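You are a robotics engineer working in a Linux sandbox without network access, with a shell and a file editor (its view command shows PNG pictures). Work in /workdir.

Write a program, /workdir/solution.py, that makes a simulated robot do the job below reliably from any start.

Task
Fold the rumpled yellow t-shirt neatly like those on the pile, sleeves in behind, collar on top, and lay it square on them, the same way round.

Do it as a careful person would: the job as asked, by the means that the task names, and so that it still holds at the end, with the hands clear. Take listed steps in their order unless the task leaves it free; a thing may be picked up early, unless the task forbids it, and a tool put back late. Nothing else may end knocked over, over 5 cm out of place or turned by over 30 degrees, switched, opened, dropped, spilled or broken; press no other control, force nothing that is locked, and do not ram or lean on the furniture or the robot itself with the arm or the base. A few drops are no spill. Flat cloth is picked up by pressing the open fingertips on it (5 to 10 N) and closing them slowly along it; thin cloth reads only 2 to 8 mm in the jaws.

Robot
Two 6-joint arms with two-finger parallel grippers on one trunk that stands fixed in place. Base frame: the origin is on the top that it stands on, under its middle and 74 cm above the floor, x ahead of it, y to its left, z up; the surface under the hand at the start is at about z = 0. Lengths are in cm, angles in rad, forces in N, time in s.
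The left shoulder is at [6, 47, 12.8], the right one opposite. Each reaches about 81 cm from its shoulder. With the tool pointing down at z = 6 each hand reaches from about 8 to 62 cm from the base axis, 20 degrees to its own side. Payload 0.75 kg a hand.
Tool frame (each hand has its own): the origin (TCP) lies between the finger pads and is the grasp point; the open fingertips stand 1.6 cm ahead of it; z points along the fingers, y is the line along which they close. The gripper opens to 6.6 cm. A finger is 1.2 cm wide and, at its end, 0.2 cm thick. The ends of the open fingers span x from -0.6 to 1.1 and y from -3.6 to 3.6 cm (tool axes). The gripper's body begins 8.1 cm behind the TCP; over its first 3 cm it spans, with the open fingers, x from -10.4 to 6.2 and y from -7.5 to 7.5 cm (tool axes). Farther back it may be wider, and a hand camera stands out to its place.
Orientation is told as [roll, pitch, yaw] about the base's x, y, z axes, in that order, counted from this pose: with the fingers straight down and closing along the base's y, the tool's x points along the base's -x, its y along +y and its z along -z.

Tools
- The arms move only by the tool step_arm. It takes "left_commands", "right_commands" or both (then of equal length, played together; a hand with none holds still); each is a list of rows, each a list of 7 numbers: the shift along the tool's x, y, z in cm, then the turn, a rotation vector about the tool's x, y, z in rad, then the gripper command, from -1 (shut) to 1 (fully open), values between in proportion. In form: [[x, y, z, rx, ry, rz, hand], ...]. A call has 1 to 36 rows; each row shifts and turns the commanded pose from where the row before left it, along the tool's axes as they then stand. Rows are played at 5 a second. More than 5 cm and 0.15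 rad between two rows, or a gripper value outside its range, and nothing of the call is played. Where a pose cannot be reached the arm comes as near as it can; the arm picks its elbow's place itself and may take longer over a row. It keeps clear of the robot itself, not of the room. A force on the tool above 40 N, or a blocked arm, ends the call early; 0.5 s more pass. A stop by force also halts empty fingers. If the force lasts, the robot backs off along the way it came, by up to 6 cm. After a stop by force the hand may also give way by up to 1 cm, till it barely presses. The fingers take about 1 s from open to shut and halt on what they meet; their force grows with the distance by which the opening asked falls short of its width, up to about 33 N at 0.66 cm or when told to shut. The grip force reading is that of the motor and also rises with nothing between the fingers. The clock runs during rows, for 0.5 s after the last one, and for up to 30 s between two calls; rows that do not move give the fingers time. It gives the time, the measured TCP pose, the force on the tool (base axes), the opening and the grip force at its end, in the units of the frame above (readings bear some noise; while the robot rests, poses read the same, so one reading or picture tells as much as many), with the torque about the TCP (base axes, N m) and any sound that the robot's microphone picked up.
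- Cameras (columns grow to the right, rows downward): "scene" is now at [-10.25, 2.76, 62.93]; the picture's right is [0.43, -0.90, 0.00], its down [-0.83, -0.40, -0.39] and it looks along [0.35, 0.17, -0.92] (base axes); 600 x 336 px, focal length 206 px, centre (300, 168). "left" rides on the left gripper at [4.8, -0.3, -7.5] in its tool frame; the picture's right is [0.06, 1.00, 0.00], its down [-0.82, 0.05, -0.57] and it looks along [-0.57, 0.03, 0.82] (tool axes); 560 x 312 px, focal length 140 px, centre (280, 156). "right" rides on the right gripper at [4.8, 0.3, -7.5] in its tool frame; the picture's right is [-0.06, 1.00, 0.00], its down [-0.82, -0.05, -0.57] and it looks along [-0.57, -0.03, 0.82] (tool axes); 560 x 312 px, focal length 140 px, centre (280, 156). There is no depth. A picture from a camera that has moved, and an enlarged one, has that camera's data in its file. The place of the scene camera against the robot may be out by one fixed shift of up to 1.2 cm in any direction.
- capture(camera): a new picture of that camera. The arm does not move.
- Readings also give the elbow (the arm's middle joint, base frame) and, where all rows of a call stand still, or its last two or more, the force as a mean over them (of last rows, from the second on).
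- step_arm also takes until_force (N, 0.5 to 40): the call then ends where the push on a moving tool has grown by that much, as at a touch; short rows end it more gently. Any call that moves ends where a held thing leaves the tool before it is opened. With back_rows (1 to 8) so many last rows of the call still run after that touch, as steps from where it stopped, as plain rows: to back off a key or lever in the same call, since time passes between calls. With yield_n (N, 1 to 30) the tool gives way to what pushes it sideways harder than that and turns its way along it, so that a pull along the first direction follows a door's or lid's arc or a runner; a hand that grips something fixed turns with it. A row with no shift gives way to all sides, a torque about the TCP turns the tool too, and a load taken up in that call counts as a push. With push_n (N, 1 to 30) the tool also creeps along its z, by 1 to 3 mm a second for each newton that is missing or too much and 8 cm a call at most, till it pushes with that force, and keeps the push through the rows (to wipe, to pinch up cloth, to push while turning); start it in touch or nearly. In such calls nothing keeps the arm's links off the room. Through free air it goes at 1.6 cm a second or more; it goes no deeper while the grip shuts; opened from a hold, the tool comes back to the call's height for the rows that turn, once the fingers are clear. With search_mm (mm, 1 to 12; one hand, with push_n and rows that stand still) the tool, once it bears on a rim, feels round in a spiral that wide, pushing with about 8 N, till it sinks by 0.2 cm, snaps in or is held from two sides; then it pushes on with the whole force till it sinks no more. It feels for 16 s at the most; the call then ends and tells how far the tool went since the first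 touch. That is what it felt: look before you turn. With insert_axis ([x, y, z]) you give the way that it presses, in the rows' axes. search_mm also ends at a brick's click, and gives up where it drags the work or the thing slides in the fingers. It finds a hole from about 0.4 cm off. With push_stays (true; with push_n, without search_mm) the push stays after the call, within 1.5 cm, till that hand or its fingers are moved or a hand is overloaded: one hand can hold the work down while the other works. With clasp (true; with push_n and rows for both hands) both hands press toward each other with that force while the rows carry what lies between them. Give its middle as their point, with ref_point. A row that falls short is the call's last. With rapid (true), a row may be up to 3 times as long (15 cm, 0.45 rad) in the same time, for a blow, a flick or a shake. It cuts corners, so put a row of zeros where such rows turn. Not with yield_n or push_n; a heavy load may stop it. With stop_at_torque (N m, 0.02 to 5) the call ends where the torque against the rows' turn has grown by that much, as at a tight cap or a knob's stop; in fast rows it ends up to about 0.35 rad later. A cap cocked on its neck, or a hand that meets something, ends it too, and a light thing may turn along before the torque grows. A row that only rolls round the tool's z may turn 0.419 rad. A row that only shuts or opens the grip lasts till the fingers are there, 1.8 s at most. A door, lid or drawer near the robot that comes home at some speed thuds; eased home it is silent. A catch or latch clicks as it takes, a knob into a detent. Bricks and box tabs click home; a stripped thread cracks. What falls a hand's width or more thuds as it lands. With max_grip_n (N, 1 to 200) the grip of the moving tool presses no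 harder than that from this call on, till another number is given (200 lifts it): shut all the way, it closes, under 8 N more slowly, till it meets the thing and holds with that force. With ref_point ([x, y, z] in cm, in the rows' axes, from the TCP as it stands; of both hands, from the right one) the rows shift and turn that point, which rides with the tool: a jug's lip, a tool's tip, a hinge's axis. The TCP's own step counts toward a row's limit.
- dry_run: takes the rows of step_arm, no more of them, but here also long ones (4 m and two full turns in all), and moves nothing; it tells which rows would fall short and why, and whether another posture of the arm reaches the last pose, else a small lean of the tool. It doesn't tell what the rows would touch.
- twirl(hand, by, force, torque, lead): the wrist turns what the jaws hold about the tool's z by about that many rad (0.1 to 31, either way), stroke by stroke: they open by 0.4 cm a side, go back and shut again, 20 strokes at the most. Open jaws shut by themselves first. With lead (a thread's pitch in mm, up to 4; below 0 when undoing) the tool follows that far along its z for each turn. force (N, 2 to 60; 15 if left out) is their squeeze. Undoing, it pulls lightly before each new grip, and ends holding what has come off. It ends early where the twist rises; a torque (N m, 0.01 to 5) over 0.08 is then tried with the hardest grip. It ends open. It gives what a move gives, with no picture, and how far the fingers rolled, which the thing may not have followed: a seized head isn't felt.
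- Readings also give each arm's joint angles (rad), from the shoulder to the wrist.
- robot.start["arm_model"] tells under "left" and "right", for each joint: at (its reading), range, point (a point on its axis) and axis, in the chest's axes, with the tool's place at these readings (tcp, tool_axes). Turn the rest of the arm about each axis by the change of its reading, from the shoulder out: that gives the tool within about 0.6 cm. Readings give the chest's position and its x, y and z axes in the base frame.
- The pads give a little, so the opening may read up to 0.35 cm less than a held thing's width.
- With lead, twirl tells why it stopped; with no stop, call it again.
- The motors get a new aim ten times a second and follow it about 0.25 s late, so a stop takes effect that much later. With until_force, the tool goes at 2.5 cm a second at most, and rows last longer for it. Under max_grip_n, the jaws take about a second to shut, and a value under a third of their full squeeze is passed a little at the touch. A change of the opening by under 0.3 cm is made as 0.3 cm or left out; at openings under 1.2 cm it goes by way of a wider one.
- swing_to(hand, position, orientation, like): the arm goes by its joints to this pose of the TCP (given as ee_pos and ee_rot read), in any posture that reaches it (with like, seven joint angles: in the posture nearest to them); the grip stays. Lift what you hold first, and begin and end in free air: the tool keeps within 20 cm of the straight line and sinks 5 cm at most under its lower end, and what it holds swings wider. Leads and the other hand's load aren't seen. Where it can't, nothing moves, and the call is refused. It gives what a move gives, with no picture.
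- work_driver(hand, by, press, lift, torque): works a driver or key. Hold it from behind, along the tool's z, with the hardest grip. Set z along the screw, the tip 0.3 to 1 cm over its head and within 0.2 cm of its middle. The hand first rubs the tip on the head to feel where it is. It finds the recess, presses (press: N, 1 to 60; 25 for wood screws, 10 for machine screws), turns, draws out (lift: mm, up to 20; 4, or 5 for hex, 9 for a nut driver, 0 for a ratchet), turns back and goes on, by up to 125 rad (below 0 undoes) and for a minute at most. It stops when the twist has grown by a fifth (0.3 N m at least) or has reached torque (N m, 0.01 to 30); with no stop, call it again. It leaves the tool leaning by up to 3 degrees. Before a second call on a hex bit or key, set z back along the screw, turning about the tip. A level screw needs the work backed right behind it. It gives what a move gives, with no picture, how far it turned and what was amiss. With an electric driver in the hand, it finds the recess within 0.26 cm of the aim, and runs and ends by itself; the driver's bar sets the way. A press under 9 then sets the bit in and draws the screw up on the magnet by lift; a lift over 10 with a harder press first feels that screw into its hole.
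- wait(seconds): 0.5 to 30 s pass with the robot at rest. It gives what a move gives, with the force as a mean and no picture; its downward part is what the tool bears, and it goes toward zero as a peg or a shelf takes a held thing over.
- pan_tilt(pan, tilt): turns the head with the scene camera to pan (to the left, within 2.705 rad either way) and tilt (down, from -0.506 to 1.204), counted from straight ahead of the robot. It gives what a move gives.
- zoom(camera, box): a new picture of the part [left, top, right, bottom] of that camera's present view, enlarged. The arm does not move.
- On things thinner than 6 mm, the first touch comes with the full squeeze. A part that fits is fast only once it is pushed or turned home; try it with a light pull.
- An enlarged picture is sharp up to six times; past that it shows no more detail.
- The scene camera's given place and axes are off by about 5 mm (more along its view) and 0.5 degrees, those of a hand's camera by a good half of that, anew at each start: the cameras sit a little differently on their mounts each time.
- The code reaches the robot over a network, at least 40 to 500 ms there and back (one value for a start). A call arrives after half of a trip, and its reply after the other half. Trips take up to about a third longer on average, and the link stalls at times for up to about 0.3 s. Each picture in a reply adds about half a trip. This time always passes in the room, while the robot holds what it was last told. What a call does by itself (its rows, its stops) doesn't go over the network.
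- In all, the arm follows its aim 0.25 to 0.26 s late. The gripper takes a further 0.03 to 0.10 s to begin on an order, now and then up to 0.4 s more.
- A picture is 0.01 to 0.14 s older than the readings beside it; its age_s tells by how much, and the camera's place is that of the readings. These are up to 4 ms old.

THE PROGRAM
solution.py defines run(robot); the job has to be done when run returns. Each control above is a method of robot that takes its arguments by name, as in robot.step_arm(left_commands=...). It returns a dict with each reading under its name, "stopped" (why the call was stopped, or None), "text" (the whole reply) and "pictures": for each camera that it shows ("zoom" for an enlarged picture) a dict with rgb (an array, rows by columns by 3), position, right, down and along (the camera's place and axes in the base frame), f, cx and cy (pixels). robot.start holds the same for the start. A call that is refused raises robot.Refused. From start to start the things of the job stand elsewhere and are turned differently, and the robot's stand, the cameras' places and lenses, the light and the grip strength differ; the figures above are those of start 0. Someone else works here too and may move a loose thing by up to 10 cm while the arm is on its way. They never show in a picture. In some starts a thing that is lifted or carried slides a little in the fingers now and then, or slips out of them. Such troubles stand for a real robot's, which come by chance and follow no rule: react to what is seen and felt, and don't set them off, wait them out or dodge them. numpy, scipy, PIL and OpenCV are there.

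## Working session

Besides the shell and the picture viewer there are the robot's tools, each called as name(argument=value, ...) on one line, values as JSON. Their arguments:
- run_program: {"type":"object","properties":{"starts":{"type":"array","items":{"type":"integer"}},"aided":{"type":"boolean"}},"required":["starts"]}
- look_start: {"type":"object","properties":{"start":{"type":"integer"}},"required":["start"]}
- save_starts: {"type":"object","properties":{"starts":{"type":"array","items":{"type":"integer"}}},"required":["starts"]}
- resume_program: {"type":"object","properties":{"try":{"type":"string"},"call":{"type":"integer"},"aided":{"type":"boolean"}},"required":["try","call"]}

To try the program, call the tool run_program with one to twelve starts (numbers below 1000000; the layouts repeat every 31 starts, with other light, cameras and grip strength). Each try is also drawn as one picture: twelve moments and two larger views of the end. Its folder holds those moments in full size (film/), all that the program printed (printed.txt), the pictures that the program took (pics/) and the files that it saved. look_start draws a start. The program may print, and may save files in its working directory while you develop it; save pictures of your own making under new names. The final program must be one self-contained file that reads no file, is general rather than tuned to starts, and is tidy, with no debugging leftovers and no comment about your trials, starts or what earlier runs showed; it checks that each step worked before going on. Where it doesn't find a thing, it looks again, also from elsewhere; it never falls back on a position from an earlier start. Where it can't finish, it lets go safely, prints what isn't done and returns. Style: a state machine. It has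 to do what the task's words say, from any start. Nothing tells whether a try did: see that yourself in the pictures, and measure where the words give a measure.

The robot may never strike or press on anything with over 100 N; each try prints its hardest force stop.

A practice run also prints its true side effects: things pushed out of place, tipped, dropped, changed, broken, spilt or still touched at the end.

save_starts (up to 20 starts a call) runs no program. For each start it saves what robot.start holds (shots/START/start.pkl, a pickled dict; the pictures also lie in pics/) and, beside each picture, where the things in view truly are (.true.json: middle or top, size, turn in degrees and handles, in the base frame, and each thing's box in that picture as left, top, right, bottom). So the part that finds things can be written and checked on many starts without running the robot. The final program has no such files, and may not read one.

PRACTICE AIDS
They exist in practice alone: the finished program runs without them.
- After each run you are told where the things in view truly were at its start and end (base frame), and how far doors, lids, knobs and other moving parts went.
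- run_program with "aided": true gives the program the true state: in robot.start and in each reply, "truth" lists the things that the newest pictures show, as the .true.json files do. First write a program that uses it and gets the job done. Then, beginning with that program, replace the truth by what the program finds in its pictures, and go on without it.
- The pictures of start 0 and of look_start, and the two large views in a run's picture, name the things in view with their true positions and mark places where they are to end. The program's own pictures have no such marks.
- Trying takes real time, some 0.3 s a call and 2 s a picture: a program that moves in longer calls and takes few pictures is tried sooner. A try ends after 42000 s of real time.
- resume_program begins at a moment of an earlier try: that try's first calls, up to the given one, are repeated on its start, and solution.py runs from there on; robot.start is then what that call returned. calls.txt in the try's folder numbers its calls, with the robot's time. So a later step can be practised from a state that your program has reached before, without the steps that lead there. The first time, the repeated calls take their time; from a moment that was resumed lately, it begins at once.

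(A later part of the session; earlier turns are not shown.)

```bash
cd /workdir; ls; ls runs | tail -20; wc -l src/*.py; cat dev/variants.py; cat dev/layer.py
```

```text
dev
old
pics
runs
shots
solution.py
src
start0
view
fake_start16
fake_start17
fake_start18
fake_start19
fake_start2
fake_start21
fake_start23
fake_start24
fake_start25
fake_start26
fake_start27
fake_start28
fake_start29
fake_start3
fake_start30
fake_start4
fake_start5
fake_start7
fake_start8
fake_start9
  167 src/a_geometry.py
  129 src/b_motion.py
  116 src/c_vision.py
  133 src/d_pattern.py
  250 src/e_room.py
  196 src/f_plan.py
  171 src/g_hands.py
  194 src/h_survey.py
  447 src/i_job.py
 1803 total


BASE = dict(air=0, verbose=1, TIME_LIMIT=125, MOST_SETBACKS=1, refolds=3, lenient=1, layers=5)
VAR = {25: dict(resume=dict(correction=[0.0795, 0.4793, 0.5153, -0.0002, -0.0028, -0.0043], last_move='FOLD_SECOND_SIDE', folded=[1, -1], laid_in=[48, 15, 0.45]))}


# ================================================================ development layer
import json, os, re, sys, time, traceback
np.set_printoptions(precision=1, suppress=True, linewidth=220)


class Spy:
    def __init__(S, r): S.r = r; S.start = r.start; S.Refused = r.Refused; S.n = 0; S.t = r.start.get('time', 0); S.last = None; S.truth = None; S.times = open('times.txt', 'w')
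    def __getattr__(S, k):
        f = getattr(S.r, k)
        def g(**a):
            t = time.time(); o = f(**a); S.n += 1; dt = time.time() - t
            S.times.write('%d %s %d %.1f %.0f\n' % (S.n, k, len(a.get('left_commands') or a.get('right_commands') or ()), o.get('time', S.t) - S.t, dt)); S.times.flush()
            if dt > 330: print('   SLOW', S.n, k, '%.1f s sim %.0f s real' % (o.get('time', S.t) - S.t, dt), flush=True)
            S.t = o.get('time', S.t)
            if k in ('capture', 'zoom') and o.get('truth'):
                S.truth = [t for t in o['truth'] if t.get('name') == 'yellow t-shirt']
                with open('truth.txt', 'a') as fh: fh.write('%d %s\n' % (S.n, json.dumps([t for t in o['truth'] if 't-shirt' in t.get('name', '')])))
            if k in ('step_arm', 'swing_to'):
                S.last = o; extra = [l for l in o.get('text', '').split('\n') if not re.match(r'(time|left_|right_|chest|head|left joints|right joints)', l)]
                if extra: print('   TEXT', S.n, ' / '.join(extra)[:330], flush=True)
            return o
        return g


class Canvas:
    def __init__(S, view, frame, half=32, ppc=7, z=0.4):
        S.f = frame; S.half = half; S.ppc = ppc; t = (np.arange(2 * half * ppc) + .5) / ppc - half
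        S.im = view.sample(view.rgb, at_height(S.f.world(np.stack(np.meshgrid(t, -t), -1)), z))[..., ::-1].copy()
    def px(S, p): l = S.f.local(p); return np.round(np.stack([l[..., 0] + S.half, S.half - l[..., 1]], -1) * S.ppc - .5).astype(np.int32)
    def dot(S, p, col, r=3):
        for q in np.atleast_2d(S.px(np.array(p))): cv2.circle(S.im, tuple(map(int, q)), r, col, -1)


class DevHands(Hands):
    def logged(S, f, poses, thick, *args):
        a = S.arms; j = S.job; S.L = {s: [] for s in poses}; flush = a.flush; t = j.robot.t
        def logged():
            flush()
            for s, (p, _) in poses.items():
                shut = a.opening[s] == 0
                S.L[s].append('z%.1f F%.0f' % (a.place(s)[2], a.reading[s + '_ft_force'][2]) + (' e%s W%.2f' % ((a.place(s) - p)[:2], a.width(s)) if shut else ''))
            if thick and not j.puppet and all(a.opening[s] == 0 for s in poses): j.snap('grip', (a.place('left') + a.place('right')) / 2, 20, SIDES)
        a.flush = logged
        try: f(poses, *args)
        finally:
            a.flush = flush
            for s, (p, A) in poses.items():
                print('     press %s r=%.0f tilt=%.0f' % (s[0], np.linalg.norm((p - SHOULDER[s])[:2]), np.degrees(np.linalg.norm(lean_of(A)))), '>'.join(S.L[s]), '%.0fs' % (j.robot.t - t), flush=True)
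                j.dots.append((a.place(s), (0, 0, 255)))
    def pinch(S, poses, opening, ridges=1): S.logged(super().pinch, poses, False, opening, ridges)
    def scoop(S, poses, layers): S.logged(super().scoop, poses, True, S.job.V.get('layers', layers))
    def carry(S, leg, speed, rest=0):
        a = S.arms; j = S.job; late = j.last_move in Job.FOLDING[1:]
        if j.V.get('verbose'):
            c = [max(float(pose_costs(s, *leg[s][k], j.eyes.pile, leg[OTHER[s]][k][0] if len(leg) == 2 else None)) for s in leg) for k in range(len(next(iter(leg.values()))))]
            if max(c) > 6: print('     costs', np.round(c))
        super().carry(leg, speed, rest)
        if j.V.get('verbose') == 1: print('     carry', j.clock(), ' | '.join('%s %s lag%s w%.2f q%s' % (s[0], a.place(s), a.lag(s), a.width(s), np.array(a.reading[s + '_joint angles'])[[0, 1, 3, 4, 5, 6]]) for s in leg))
        if late and not j.puppet:
            q = (a.place('left') + a.place('right')) / 2; j.snap('held', at_height(q, q[2] / 2 + 2), max(22, q[2] * .7), SIDES if rest else ())
            j.truth(j.laid_in if j.last_move is State.FOLD_IN_HALF else j.eyes.pile.frame, q)
    def lay(S, leg, speed, exact=1):
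        super().lay(leg, speed, exact); a = S.arms; j = S.job
        print('     laid', j.clock(), ' | '.join('%s err%s w%.2f' % (s[0], a.place(s) - leg[s][-1][0], a.width(s)) for s in leg), flush=True); j.dots = j.dots[-2:] * (j.last_move is State.FOLD_SECOND_SIDE) + [(a.place(s), (255, 0, 0)) for s in leg]


class Dev(Job):
    def __init__(S, robot, V, puppet=None):
        super().__init__(Spy(robot)); S.V = V; S.hands = DevHands(S.arms); S.hands.job = S; S.t0 = time.time(); S.k = 0; S.dots = []; S.puppet = puppet
        for k, v in V.items():
            for o in (S, S.hands):
                if hasattr(o, k): setattr(o, k, v)
            if k in globals(): globals()[k] = np.array(v) if isinstance(v, list) else v
        find = S.eyes.find_pile
        def logged(*a):
            p = S.eyes.pile; e = find(*a); d = S.eyes.pile.shift_from(p) if p else 0
            if a or d > .5 or e > .3: print('   find_pile err %.2f shift %.1f' % (e, d))
            return e
        S.eyes.find_pile = logged
        for st in State: setattr(S, st.value, S.wrap(st, getattr(S, st.value)))
    def truth(S, F, hands=None):
        L = lambda p: '(%.1f %.1f %.1f)' % (*F.local(p), p[2])
        for t in S.robot.truth or []: print('       truth', '' if hands is None else 'hands' + L(hands), 'neck', L(t['neck']) if 'neck' in t else '', 'own', ' '.join(map(L, t.get('own_corners', []))), 'top', t.get('top_z'), 'open', t.get('lies_open'), '' if hands is not None else 'corners ' + ' '.join(map(L, t.get('corners', []))), flush=True)
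    def clock(S): return '[%d] %.0fs/%.0f' % (S.robot.n, S.robot.t, time.time() - S.t0)
    def wrap(S, st, f):
        def g():
            if st is not State.ASSESS: print(S.clock(), st.name, flush=True)
            try: r = f()
            except (Setback, S.robot.Refused):
                a = S.arms; print('   SETBACK', S.clock(), ' | '.join('%s %s w%.2f q%s' % (s[0], a.place(s), a.width(s), np.array(a.reading[s + '_joint angles'])[[0, 1, 3, 4, 5, 6]]) for s in SIDES), flush=True)
                if not S.puppet: S.snap('setback')
                raise
            if S.puppet: S.puppet.after(st, S)
            return r
        return g
    def save(S, tag, im): S.k += 1; cv2.imwrite(f'd{S.k:02d}_{tag}.png', im)
    def snap(S, tag, pt=None, m=20, hands=()):
        e = S.eyes
        if pt is None: S.save(tag, S.robot.capture(camera='scene')['pictures']['scene']['rgb'][:, 130:470, ::-1].copy())
        else: S.save(tag, e.enlarge(np.array([pt + m * UP * .7, pt - m * UP * .7]), m * .6)['rgb'][:, 132:468, ::-1].copy())
        for s in hands: S.save(tag + '_' + s, S.robot.capture(camera=s)['pictures'][s]['rgb'][:, 100:460, ::-1].copy())
    def calibrate(S):
        if S.puppet: S.eyes.turn_head(); S.hands.go(Hands.REST, dict.fromkeys(SIDES, 0.0)); S.eyes.calibrated = True; return State.ASSESS
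        r = super().calibrate(); print('   cal', [round(float(x), 4) for x in S.eyes.correction]); return r
    def _cheapest(S, options, kind=Plan):
        t = time.process_time()
        try: best = super()._cheapest(options, kind)
        except OutOfReach:
            print('   no plan', [(round(float(o[0]), 1), round(kind(S.eyes.pile, *o[1]).cost, 1)) for o in options]); raise
        S.plan = p = best[0]
        def tell(s, k):
            (q, R), (o, _) = ([p.starts[x], *(l[x][-1] for l in p.legs)][k] for x in (s, OTHER[s] if kind is EdgePlan else s))
            if kind is Plan: return round(math.degrees(yaw_of(R))), round(math.degrees(np.linalg.norm(lean_of(R))))
            D = unit(o - q); return tuple(round(float(x), 1) for x in (R[:, 2] @ D, R[:, 2] @ np.cross(D, UP) * S.survey.edge_of[s], R[2, 2]))
        print('   plan', [round(float(o[0]), 1) for o in options], round(p.cost, 1), [(x.world((0, -21)).round().tolist(), round(math.degrees(x.angle))) if isinstance(x, Frame) else x for x in best[1:]],
              {s[0]: [tell(s, k) for k in range(len(p.legs) + 1)] for s in p.starts}, '%.1fs' % (time.process_time() - t), flush=True)
        if S.puppet: S.puppet.planned(S, best)
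        return best
    def _judge_packet(S):
        r = super()._judge_packet()
        if S.V.get('lenient') and S.trunk is not None and S.trunk.length < 30: return State.LAY_ON_PILE
        return r
    def _draw_trail(S):
        r = super()._draw_trail()
        if S.puppet: S.puppet.trail(*r)
        return r
    def assess(S):
        S.trunk = None; folded = S.folded; first = S.survey is None; r = super().assess(); s = S.sight; t = S.trunk
        if first: print('   pile', S.eyes.pile.frame.origin, '%.0f' % math.degrees(S.eyes.pile.frame.angle), 'strips', {f'{k[0]}{k[1][0]}': (round(c, 1), F.world((0, -21)).round().tolist(), round(math.degrees(F.angle))) for k, (c, F) in S.survey.strips.items()})
        o = '%s look area %.0f print %.0f' % (S.clock(), s.silhouette.area, len(s.print) / 36)
        if not S.folded: o += ' collar %.2f hems %s' % (likely_collars(s.silhouette)[0][0], [round(h[0], 1) for h in likely_hems(s.silhouette)[:2]])
        if t: o += ' | folded %s len %.1f top %.1f hem(r %.2f s %.2f) ' % (folded, t.length, t.top, t.hem.roughness, t.hem.slope) + ' '.join('side%d(%.1f..%.1f r %.2f b %.1f%s)' % (w, t.reach(w, -5), t.reach(w, -40), e.roughness, e.bulge, '' if e.seen else ' unseen') for w, e in t.sides.items()) + ' print %s wr %.0f' % (t.frame.local(s.print_middle), s.wrinkles(t))
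        print(o, flush=True)
        if t: S.truth(t.frame)
        if t:
            C = Canvas(s.view, t.frame.moved((0, -21)), 26, 9, .8) if t.length > 28 else Canvas(s.view, t.frame.moved((0, -11)), 18, 13, 1.3)
            for u in (-9, 9): C.dot(t.frame.world([(u, v) for v in range(-44, 3, 3)]), (255, 255, 255), 1)
            C.dot(t.frame.origin, (0, 255, 0), 2)
        else: C = Canvas(s.view, Frame(s.silhouette.centre, 0))
        for p, c in S.dots[-4:]: C.dot(p[:2], c)
        S.dots = []; S.save('look_' + r.value, C.im); S.dump(folded); return r
    def dump(S, folded):
        F = S.laid_in; d = dict(correction=S.eyes.correction.tolist(), last_move=S.last_move and S.last_move.name, folded=list(folded), laid_in=F and [*F.origin.tolist(), F.angle], lays=S.lays, shakes=S.shakes)
        with open('states.txt', 'a') as fh: fh.write('%d %r\n' % (S.robot.n, d))
    def load(S, d):
        S.eyes.correction = np.array(d['correction']); S.eyes.calibrated = True; S.last_move = d['last_move'] and State[d['last_move']]; S.folded = tuple(d['folded']); S.lays = d.get('lays', 0); S.shakes = d.get('shakes', 0)
        S.laid_in = d['laid_in'] and Frame(d['laid_in'][:2], d['laid_in'][2])
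        for s in SIDES: S.arms.swing(s, *S.arms.aim[s])
        if 'pile' in d: S.eyes.pile = Pile(Frame(d['pile'][:2], d['pile'][2]))
        return State[d.get('state', 'ASSESS')]
    def check_pile(S):
        r = super().check_pile()
        if not S.puppet:
            e = S.eyes; e.capture(); Pf = e.pile.frame; v = e.close_up(at_height(Pf.origin, 7), 17); C = Canvas(v, Pf, 20, 11, 8); C.dot(resampled(e.pile.corners()[:4, :2], 1.5), (0, 0, 255), 1); S.save('end', C.im)
            S.truth(Pf); print('   END pile', [round(float(x), 2) for x in (*Pf.origin, Pf.angle)], r)
        return r
    def done(S):
        super().done()
        if not S.puppet:
            with contextlib.suppress(Setback, S.robot.Refused):
                s = 'left' if S.eyes.pile.frame.origin[1] > 0 else 'right'; q = at_height(S.eyes.pile.frame.origin, 7); S.hands.go({s: outward(s, q + at_height(14 * unit((SHOULDER[s] - q)[:2]), 9), .9)})
                S.save('side', S.robot.capture(camera=s)['pictures'][s]['rgb'][:, 124:436, ::-1].copy()); S.hands.park()


def run(robot):
    out = sys.stdout; sys.stdout = open('log.txt', 'w'); no = int((re.findall(r'start(\d+)', os.getcwd()) or [0])[-1]); V = {**BASE, **VAR.get(no % 31, {})}; print(VAR.get(no % 31))
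    puppet = Puppet(robot, True, V) if V.get('air') else None; job = Dev(puppet or robot, V, puppet)
    try: job.run(job.load(V['resume']) if V.get('resume') else State.CALIBRATE)
    except Exception: traceback.print_exc(file=sys.stdout); print('CRASH', job.clock())
    print('FINISHED', job.clock(), 'setbacks', job.setbacks); sys.stdout.flush(); sys.stdout = out
```

```bash
cd /workdir; cat src/i_job.py
```

```text
# ---------------------------------------------------------------- the job

class State(enum.Enum):
    CALIBRATE = "calibrate"
    ASSESS = "assess"
    SHAKE_OUT = "shake_out"
    LAY_BY_SHOULDERS = "lay_by_shoulders"
    LAY_BY_HEM = "lay_by_hem"
    FOLD_FIRST_SIDE = "fold_first_side"
    FOLD_SECOND_SIDE = "fold_second_side"
    FOLD_IN_HALF = "fold_in_half"
    LAY_ON_PILE = "lay_on_pile"
    CHECK_PILE = "check_pile"
    RECOVER = "recover"
    DONE = "done"
    GIVE_UP = "give_up"


class Job:
    """The state machine: each state is a method that returns the next one."""

    TIME_LIMIT, MOST_SETBACKS, WORST_PLAN = 600.0, 12, 80.0
    HEAD_POSES = ((Eyes.PAN, Eyes.TILT), (0.6, 1.15), (-0.6, 1.15), (0.0, 0.85))
    THICKNESS = {State.FOLD_SECOND_SIDE: 0.8, State.FOLD_IN_HALF: 1.8, State.LAY_ON_PILE: 1.8}
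    FOLDING = (State.FOLD_SECOND_SIDE, State.FOLD_IN_HALF, State.LAY_ON_PILE)
    FOLD_OPENING, FOLD_MARGIN, STRETCH, SLACK = 3.2, (-0.6, 0.6), 1.4, 0.6
    RELEASE, SWEEP = 1.5, 3.0
    HALF_OPENING, HALF_INSET, SPREAD = 3.6, 2.0, 0.4

    def __init__(self, robot):
        self.robot = robot
        self.arms = Arms(robot)
        self.hands = Hands(self.arms)
        self.eyes = Eyes(robot)
        self.survey = self.sight = None
        self.collar = self.hem = self.trunk = self.laid_in = None
        self.folded, self.sides_to_fold = (), ()
        self.last_move = None
        self.shakes = self.lays = self.refolds = self.setbacks = 0

    def run(self, state=State.CALIBRATE):
        while state not in (State.DONE, State.GIVE_UP):
            try:
                state = getattr(self, state.value)()
            except (Setback, self.robot.Refused) as setback:
                print(f"{state.value}: {setback}")
                state = self._after(setback, state)
        getattr(self, state.value)()

    def _after(self, setback, state):
        """A shirt that lies out of the hands' reach is laid elsewhere; after other setbacks they are freed first."""
        self.setbacks += 1
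        if self.setbacks > self.MOST_SETBACKS:
            return State.GIVE_UP
        if not isinstance(setback, OutOfReach) or state is State.SHAKE_OUT or any(map(self.arms.holds_cloth, SIDES)):
            return State.RECOVER
        self.sides_to_fold = (1, -1)
        return State.FOLD_FIRST_SIDE if state in self.FOLDING[:2] else State.SHAKE_OUT

    # ---- looking

    def calibrate(self):
        """Finds how the scene camera sits by looking at the shut fingertips."""
        eyes, sightings = self.eyes, []
        eyes.turn_head()
        self.hands.go(Hands.REST, dict.fromkeys(SIDES, 0.0))
        backdrop = eyes.capture()
        for x, y, tilt in ((18, 28, 0.6), (45, 25, 0.1)):
            self.hands.go({side: outward(side, (x, y * SIGN[side], 11), tilt) for side in SIDES})
            for side in SIDES:
                tip, axes = self.arms.pose(side)
                picture = eyes.enlarge(tip, 7)
                pixel = fingertip_pixel(View(picture), backdrop, tip, axes)
                if pixel is not None:
                    sightings.append((picture, tip, pixel))
        if len(sightings) > 1:
            eyes.correction = camera_correction(sightings)[0]
        eyes.calibrated = True
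        return State.ASSESS

    def look(self, height):
        """Finds the pile, the table and the shirt, turning the head elsewhere for what does not show."""
        eyes = self.eyes
        self.hands.park()
        self.sight = None
        for index, head in enumerate(self.HEAD_POSES):
            if index:
                eyes.turn_head(*head)
            eyes.capture()
            eyes.find_pile()
            if eyes.pile is not None:
                if self.survey is None or eyes.pile.shift_from(self.survey.pile) > 2:
                    eyes.table = Table(eyes.overview)
                    self.survey = Survey(eyes)
                self.sight = eyes.find_shirt(height)
            if self.sight is not None:
                break
        if index:
            eyes.turn_head()
            eyes.capture()
        if eyes.pile is None:
            raise Setback("the pile is nowhere to be seen")

    def assess(self):
        """Looks at how the shirt lies and chooses the next move."""
        self.look(self.THICKNESS.get(self.last_move, CLOTH_HEIGHT))
        if self.sight is None:
            raise Setback("the shirt is nowhere to be seen")
        state = None
        if self.folded:
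            state = self._judge_packet() if self.last_move in self.FOLDING[1:] else None
            state = state or self._judge_folds()
        if state is None:
            self.folded = ()
            state = self._judge_spread()
        return State.GIVE_UP if self.arms.reading["time"] > self.TIME_LIMIT and state not in self.FOLDING else state

    def _judge_spread(self):
        sight, silhouette, former = self.sight, self.sight.silhouette, self.collar
        self.collar = sight.collar_above_print(10)
        if self.collar is not None:
            self.trunk = trunk = sight.trunk(self.collar)
            self.sides_to_fold = [way for way, side in trunk.sides.items() if side.seen]
            faults = [(LENGTH - trunk.length) / 2.4, (2 * HALF_WIDTH - trunk.width(-31)) / 4.2,
                      abs(trunk.frame.local(sight.print_middle)[0]) / 2.0, sight.wrinkles(trunk) / 25]
            faults += [edge.roughness / 0.8 for edge in (trunk.hem, *trunk.sides.values())]
            if trunk.hem.seen and self.sides_to_fold and max(faults) < 1 + 0.4 * max(self.lays - 2, 0):
                return State.FOLD_FIRST_SIDE
        elif silhouette.area > 750:
            self.collar = self._find_collar(former)
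        hems = likely_hems(silhouette)
        if self.last_move in (State.LAY_BY_SHOULDERS, State.LAY_BY_HEM):
            expected = self.laid_in.world((0, -LENGTH))
            hems = [(doubt - 5 * (np.linalg.norm(frame.origin - expected) < 9), frame, width) for doubt, frame, width in hems]
        self.hem = min(hems, key=lambda hem: hem[0], default=None)
        hem_shows = self.hem is not None and self.hem[0] < 3.5
        if self.lays >= 5 or not (hem_shows or self.collar is not None):
            return State.SHAKE_OUT
        by_hem = self.collar is None or (self.last_move is State.LAY_BY_SHOULDERS and self.lays >= 2 and hem_shows)
        return State.LAY_BY_HEM if by_hem else State.LAY_BY_SHOULDERS

    def _find_collar(self, former):
        """The collar of a shirt whose print does not show; a poorer likeness will do where the last move should have left it."""
        expected = [] if former is None else [former.origin]
        if self.last_move is State.SHAKE_OUT:
            expected += [self.laid_in.world(DIAGONAL.local((0, 0)) * (way, 1)) for way in (1, -1)]
        for error, collar in self.sight.collars():
            if error < (0.42 if any(np.linalg.norm(collar.origin - spot) < 8 for spot in expected) else 0.26):
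                return collar
        return None

    def _judge_folds(self):
        """The next move for a shirt that has been folded, or None if it has to be spread out again."""
        neck = self.sight.neck(self.laid_in.angle)
        if neck is None:
            return None
        self.trunk = trunk = self.sight.trunk(neck, self.folded)
        open_sides = [way for way in (1, -1) if way not in self.folded]
        if trunk.length < 40 or trunk.hem.roughness > 1.2 or self.sight.wrinkles(trunk) > 45 + 15 * self.refolds or any(
                trunk.sides[way].roughness > 0.9 or abs(trunk.sides[way].slope) > 0.16 for way in open_sides):
            return None
        faults = {way: max(abs(trunk.reach(way, -5) - CREASE) / 2.1, abs(trunk.reach(way, -40) - HEM_CREASE) / 2.6,
                           trunk.sides[way].bulge / 1.3) for way in self.folded}
        worst = max(faults.values())
        if not open_sides:
            worst = max(worst, abs(trunk.width(-5) - 2 * CREASE) / 2.1, (trunk.width(-40) - trunk.width(-5)) / 1.5,
                        abs(trunk.reach(1, -5) - trunk.reach(-1, -5)) / 3.8)
        if worst < 1 + 0.2 * self.refolds:
            return State.FOLD_SECOND_SIDE if open_sides else State.FOLD_IN_HALF
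        self.refolds += 1
        self.sides_to_fold = open_sides or [min(faults, key=faults.get)]
        return State.FOLD_FIRST_SIDE

    def _judge_packet(self):
        """The last move if the shirt lies folded in half and fit for the pile, else None."""
        neck = self.sight.neck(self.laid_in.angle)
        if neck is None:
            return None
        self.trunk = trunk = self.sight.trunk(neck, self.folded)
        faults = [abs(trunk.top + trunk.length - 2 * Pile.HALF_SIZE[1]) / 2.6, abs(trunk.hem.slope) / 0.15]
        faults += [abs(trunk.width(v) - 2 * CREASE) / 2.6 for v in (-4, -18)]
        faults += [side.bulge / 1.4 for side in trunk.sides.values()]
        return State.LAY_ON_PILE if max(faults) < 1 + 0.2 * self.refolds else None

    # ---- spreading the shirt out

    def _cheapest(self, options, kind=Plan):
        """The plan, and what goes with it, of the least awkward option: a cost, the arguments of a plan and more."""
        total, best = math.inf, None
        for cost, arguments, *more in sorted(options, key=cost_of):
            if cost < total:
                plan = kind(self.eyes.pile, *arguments)
                if cost + plan.cost < total and plan.cost < self.WORST_PLAN:
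                    total, best = cost + plan.cost, (plan, *more)
        if best is None:
            raise OutOfReach("the hands cannot work there")
        return best

    def shake_out(self):
        """Hangs the shirt from a corner, takes its lowest corner too and lays it out between the two."""
        self.last_move, self.lays, self.collar = State.SHAKE_OUT, 0, None
        self.shakes += 1
        first, trail = self._draw_trail()
        self.eyes.capture()
        sight = self.eyes.find_shirt()
        if sight is None:
            raise Setback("the trailing shirt does not show")
        cloth = sight.silhouette.grid.points()[sight.silhouette.mask]
        tip = cloth[trail.local(cloth)[:, 1].argmin()]
        inwards = unit(cloth[np.linalg.norm(cloth - tip, axis=1) < 4].mean(0) - tip)
        pinch = Pinch(tip + 2.0 * inwards, heading(inwards) + QUARTER, strictness=1)
        span = min(np.linalg.norm(self.arms.place(first) - pinch.point) + 4, 51)
        second, options = OTHER[first], []
        for way in (1, -1):
            spots = across((way * span / 2, 0), first)
            cost, frame = self.survey.diagonal(first, way)
            legs = hang_and_lay({first: self.arms.aim[first][0], second: pinch.point},
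                                {side: frame.world(spot) for side, spot in spots.items()}, frame.v, DIAGONAL_SLOPE)
            options.append((cost, ({first: self.arms.aim[first], second: pinch}, legs, 0.3), frame))
        plan, self.laid_in = self._cheapest(options)
        self.hands.pinch({second: plan.starts[second]}, 3.2)
        self.hands.carry(plan.legs[0], 4.0, rest=3)
        self.hands.carry(plan.legs[1], 3.5)
        self.hands.let_go(SIDES)
        return State.ASSESS

    def _draw_trail(self):
        """Lifts the shirt by a corner that stands out and draws it over the table; tells the hand and where."""
        silhouette = self.sight.silhouette
        radii = np.linalg.norm(silhouette.outline - silhouette.centre, axis=1)
        tips = sorted(tips_of(silhouette), key=lambda tip: -np.roll(radii, 20 - tip[0])[:41].mean())
        if not tips:
            raise Setback("no corner of the shirt shows")
        index, inwards, _ = tips[max(self.shakes - 2, 0) % min(3, len(tips))]
        pinch = Pinch(silhouette.outline[index] + 2.3 * inwards, heading(inwards) + QUARTER, 0.4, 0.7)
        options = []
        for side in SIDES:
            cost, frame = self.survey.trail(side)
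            lay = lay_points(frame.origin, frame.v, TRAIL_SLOPE)
            lift = np.array([at_height(pinch.point, 14), at_height((3 * pinch.point + lay[0]) / 4, 38), lay[0]])
            plan = {side: pinch}, [{side: lift}, {side: lay[1:]}], 0.1
            options.append((cost + 4 * (SIGN[side] * self.eyes.pile.frame.origin[1] > 0), plan, side, frame))
        plan, side, frame = self._cheapest(options)
        self.hands.pinch(plan.starts, 4.0)
        self.hands.carry(plan.legs[0], 4.5, rest=3)
        self.hands.carry(plan.legs[1], 4.0)
        return side, frame

    def lay_by_shoulders(self):
        """Hangs the shirt from its shoulders and lays it down face up; a shaken-out one may cover its own print."""
        face_up = self.last_move is State.SHAKE_OUT or self.sight.area_of(self.sight.print, self.collar, (0, -14), (8, 9)) > 2
        pinches = []
        for way in (1, -1):
            seam, inwards = np.array([way * 12.5, -2.8]), unit([-way * 0.45, -1])
            edge = self.collar.local(self.sight.silhouette.nearest_edge(self.collar.world(seam)))
            edge = edge if np.linalg.norm(edge - seam) < 2 else seam
            pinches.append(Pinch(self.collar.world(edge + 1.8 * inwards),
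                                 self.collar.angle - QUARTER + heading(inwards), strictness=2))
        return self._lay_sheet(State.LAY_BY_SHOULDERS, pinches, face_up)

    def lay_by_hem(self):
        """Hangs the shirt from the corners of its hem and lays it down face up."""
        _, frame, width = self.hem
        face_up = self.sight.area_of(self.sight.print, frame, (0, LENGTH - PRINT_DEPTH), (9, 9)) > 10
        pinches = [Pinch(frame.world((way * (width / 2 - 2.3), 1.7)), frame.angle, strictness=3) for way in (1, -1)]
        return self._lay_sheet(State.LAY_BY_HEM, pinches, face_up)

    def _lay_sheet(self, move, pinches, face_up):
        """Lifts the shirt by two pinches, the first on its right as it lies, and draws it out over the table."""
        spot, way = (SHOULDER_SPOT, 1) if move is State.LAY_BY_SHOULDERS else (CORNER_SPOT, -1)
        options = []
        for hand in SIDES:
            starts = dict(zip((hand, OTHER[hand]), pinches if face_up else pinches[::-1]))
            points = {side: pinch.point for side, pinch in starts.items()}
            cost, frame = self.survey.sheet(spot, hand)
            cost += pair_cost({side: point[:2] for side, point in points.items()})
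            ends = {side: frame.world(end) for side, end in across(spot, hand).items()}
            options.append((cost, (starts, hang_and_lay(points, ends, way * frame.v, SHEET_SLOPE), 0.7), frame))
        plan, frame = self._cheapest(options)
        self.hands.pinch(plan.starts, 3.2)
        self.last_move, self.laid_in, self.lays = move, frame, self.lays + 1
        self.hands.carry(plan.legs[0], 4.0, rest=3)
        self.hands.carry(plan.legs[1], 3.5)
        if face_up:
            self.hands.set_down(0.3)
            self.hands.spread_and_let_go(SIDES, 3.5)
        else:
            self.hands.let_go(SIDES, 3.2)
        return State.ASSESS

    # ---- folding

    def _crease_ends(self, way, top, hem):
        """Where to pinch a crease that lies so far out at the shoulder and at the hem, in the trunk's frame."""
        shoulder = np.clip(self.trunk.top_at(way * top) - 2.0, TOP_PINCH - 1.5, TOP_PINCH + 0.8)
        return np.array([way * top, shoulder]), np.array([way * hem, self.trunk.hem.at(way * hem) + 2.0])

    def _hem_crease(self, way):
        """How far out a side is to be creased at the hem, so that a pleat in the cloth cannot widen the strip."""
        return HEM_CREASE - np.clip(HALF_WIDTH - self.trunk.reach(way, -40), 0, 2)

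    def fold_first_side(self):
        """Hangs the shirt from the crease of one side and lays it down over that side and its sleeve."""
        trunk, options = self.trunk, []
        for (way, top_hand), (cost, frame) in self.survey.strips.items():
            if way not in self.sides_to_fold:
                continue
            if way in self.folded:
                top, hem = self._crease_ends(way, trunk.reach(way, -5) - 1.2, trunk.reach(way, -40) - 1.2)
            else:
                top, hem = self._crease_ends(way, CREASE + self.FOLD_MARGIN[0], self._hem_crease(way) + self.FOLD_MARGIN[0])
            points = {top_hand: trunk.frame.world(top), OTHER[top_hand]: trunk.frame.world(hem)}
            spots = fold_spots(way, top_hand)
            spots[top_hand][1] += self.STRETCH / 2
            spots[OTHER[top_hand]][1] = spots[top_hand][1] - max(np.linalg.norm(top - hem), 36.5) - self.STRETCH
            pinches = {side: Pinch(point, trunk.frame.angle + QUARTER, strictness=8) for side, point in points.items()}
            legs = hang_and_lay({side: pinch.point for side, pinch in pinches.items()},
                                {side: frame.world(spot) for side, spot in spots.items()}, way * frame.u, FIRST_FOLD_SLOPE)
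            options.append((cost + pair_cost(points), (pinches, legs, 3.0), way, frame))
        plan, way, frame = self._cheapest(options)
        self.hands.pinch(plan.starts, self.FOLD_OPENING, ridges=2)
        self.last_move, self.folded, self.laid_in = State.FOLD_FIRST_SIDE, (way,), frame
        self.hands.carry(plan.legs[0], 3.5, rest=3)
        self.hands.lay(plan.legs[1], 2.8)
        self.hands.let_go(SIDES, self.RELEASE, self.SWEEP * way * frame.u)
        return State.ASSESS

    def fold_second_side(self):
        """Lifts the other crease just so far that its side swings under, and sets it down again."""
        trunk, first = self.trunk, self.folded[0]
        way, frame = -first, self.trunk.frame
        top = (3 * CREASE - trunk.reach(first, -5)) / 2
        ends = self._crease_ends(way, top + self.FOLD_MARGIN[1], self._hem_crease(way) + self.FOLD_MARGIN[1])
        shifts = [np.array([-way * self.SLACK, end * 0.4 * self.STRETCH]) for end in (1, -1)]
        options = []
        for spots, shift in zip(both_ways(*ends), both_ways(*shifts)):
            points = {side: frame.world(spot) for side, spot in spots.items()}
            pinches = {side: Pinch(point, frame.angle + QUARTER, strictness=8) for side, point in points.items()}
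            legs = [{side: lay_points(frame.world(spots[side] + shift[side]), way * frame.u, profile) for side in SIDES}
                    for profile in (SECOND_FOLD_RISE, SECOND_FOLD_SLOPE)]
            options.append((pair_cost(points), (pinches, legs, 3.0)))
        plan, = self._cheapest(options)
        self.hands.pinch(plan.starts, self.FOLD_OPENING, ridges=2)
        self.last_move, self.folded, self.laid_in = State.FOLD_SECOND_SIDE, (first, way), frame
        self.hands.carry(plan.legs[0], 2.8, rest=2)
        self.hands.lay(plan.legs[1], 2.5)
        self.hands.let_go(SIDES, self.RELEASE, self.SWEEP * way * frame.u)
        return State.ASSESS

    def _inside_creases(self, level, inset):
        """Spots so far inside the two creases at this level, shared out between the hands as the pile needs it."""
        return {side: self.trunk.edge_at(way, level) - (way * inset, 0) for side, way in self.survey.edge_of.items()}

    def _abreast(self, frame, half_span, profile):
        """The ways on which the hands, to either side of a frame's middle line, follow a profile to its origin."""
        return {side: lay_points(frame.world((way * half_span, 0)), frame.v, profile) for side, way in self.survey.edge_of.items()}

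    def fold_in_half(self):
        """Lifts the strip's middle and draws it over the hem, so that the hem's half rolls under the collar's."""
        frame, spots = self.trunk.frame, self._inside_creases(HALF_LEVEL, self.HALF_INSET)
        ends = {side: frame.world(spot + (0.3 * np.sign(spot[0]), -HALF_FOLD_TRAVEL)) for side, spot in spots.items()}
        legs = [{side: lay_points(ends[side], -frame.v, profile) for side in SIDES} for profile in (HALF_FOLD_RISE, HALF_FOLD_SLOPE)]
        pinches = {side: Pinch(frame.world(spot), frame.angle, 0.5, 12) for side, spot in spots.items()}
        plan, = self._cheapest([(0, (pinches, legs, 4.0))])
        self.hands.pinch(plan.starts, self.HALF_OPENING, ridges=1.8)
        self.last_move, self.laid_in = State.FOLD_IN_HALF, frame
        self.hands.carry(plan.legs[0], 2.5)
        self.hands.lay(plan.legs[1], 2.8, exact=2)
        self.hands.let_go(SIDES, self.RELEASE + 0.7, -self.SWEEP * frame.v)
        return State.ASSESS

    def lay_on_pile(self):
        """Lifts the folded shirt by its shoulders and the layers under them and lays it on the pile."""
        trunk, spots = self.trunk, self._inside_creases(GRIP_LEVEL, self.hands.SCOOP_DEPTH)
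        grips = {side: Pinch(trunk.frame.world(spot), trunk.frame.angle + QUARTER) for side, spot in spots.items()}
        between = trunk.frame.moved(sum(spots.values()) / 2)
        half_span = abs(spots["left"][0] - spots["right"][0]) / 2 + self.SPREAD
        level = (trunk.length - trunk.top) / 2 + 0.3 + GRIP_LEVEL
        height = PACKET_SLOPE[0, 1] + 0.6 * Pile.HEIGHT

        def legs_from(points):
            lay = self._abreast(self.eyes.pile.frame.moved((0, level)), half_span, PACKET_SLOPE + (0, Pile.HEIGHT))
            return [lift_points(points, {side: way[0] for side, way in lay.items()}, 4), {side: way[1:] for side, way in lay.items()}]

        options = []
        for drift in (0.25, 0.5):
            heights = np.linspace(4, height, 3)
            rise = self._abreast(between, half_span, np.stack([drift * heights ** 2 / height, heights], -1))
            options.append((0, (grips, [rise, *legs_from({side: way[-1] for side, way in rise.items()})], self.survey.edge_of)))
        plan, = self._cheapest(options, EdgePlan)
        self.hands.scoop(plan.starts, 8)
        self.last_move, self.laid_in = State.LAY_ON_PILE, trunk.frame
        self.hands.carry(plan.legs[0], 3.0, rest=2)
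        planned_for = self.eyes.pile
        self.eyes.capture()
        self.eyes.find_pile(0.35)
        if self.eyes.pile.shift_from(planned_for) > 2.0:
            legs = legs_from({side: self.arms.aim[side][0] for side in SIDES})
            plan, = self._cheapest([(0, (dict(self.arms.aim), legs, self.survey.edge_of))], EdgePlan)
        else:
            self.eyes.pile = planned_for
        self.hands.carry(plan.legs[-2], 2.6, rest=3)
        self.hands.lay(plan.legs[-1], 2.6, exact=len(PACKET_SLOPE) - 2)
        self.hands.slide_out(SIDES)
        return State.CHECK_PILE

    def check_pile(self):
        self.hands.park()
        return State.DONE

    # ---- ending

    def _free_hands(self):
        """Sets down what hangs from the hands, opens them and takes them to their rest."""
        arms = self.arms
        arms.resync()
        holding = [side for side in SIDES if arms.holds_cloth(side) and arms.place(side)[2] > 17]
        spot = self.survey.floor.middle if self.survey is not None else None
        keeper = min(holding, key=lambda side: reach_cost(side, spot), default=None)
        for side in sorted(SIDES, key=lambda side: side == keeper):
            if side == keeper:
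                with contextlib.suppress(Setback):
                    self.hands.go({side: outward(side, at_height(spot, max(arms.place(side)[2], 30)), 0.5)})
                    arms.move({side: [(at_height(spot, 9), None)]})
                arms.resync()
            self.hands.withdraw(side)

    def recover(self):
        self._free_hands()
        return State.ASSESS if self.eyes.calibrated else State.CALIBRATE

    def done(self):
        print("The shirt lies folded on the pile.")

    def give_up(self):
        try:
            if any(self.arms.holds_cloth(side) for side in SIDES):
                self._free_hands()
        except (Setback, self.robot.Refused) as setback:
            print(f"The hands could not be cleared: {setback}")
        print("Not done: the shirt does not lie neatly folded on the pile.")


def run(robot):
    Job(robot).run()
```

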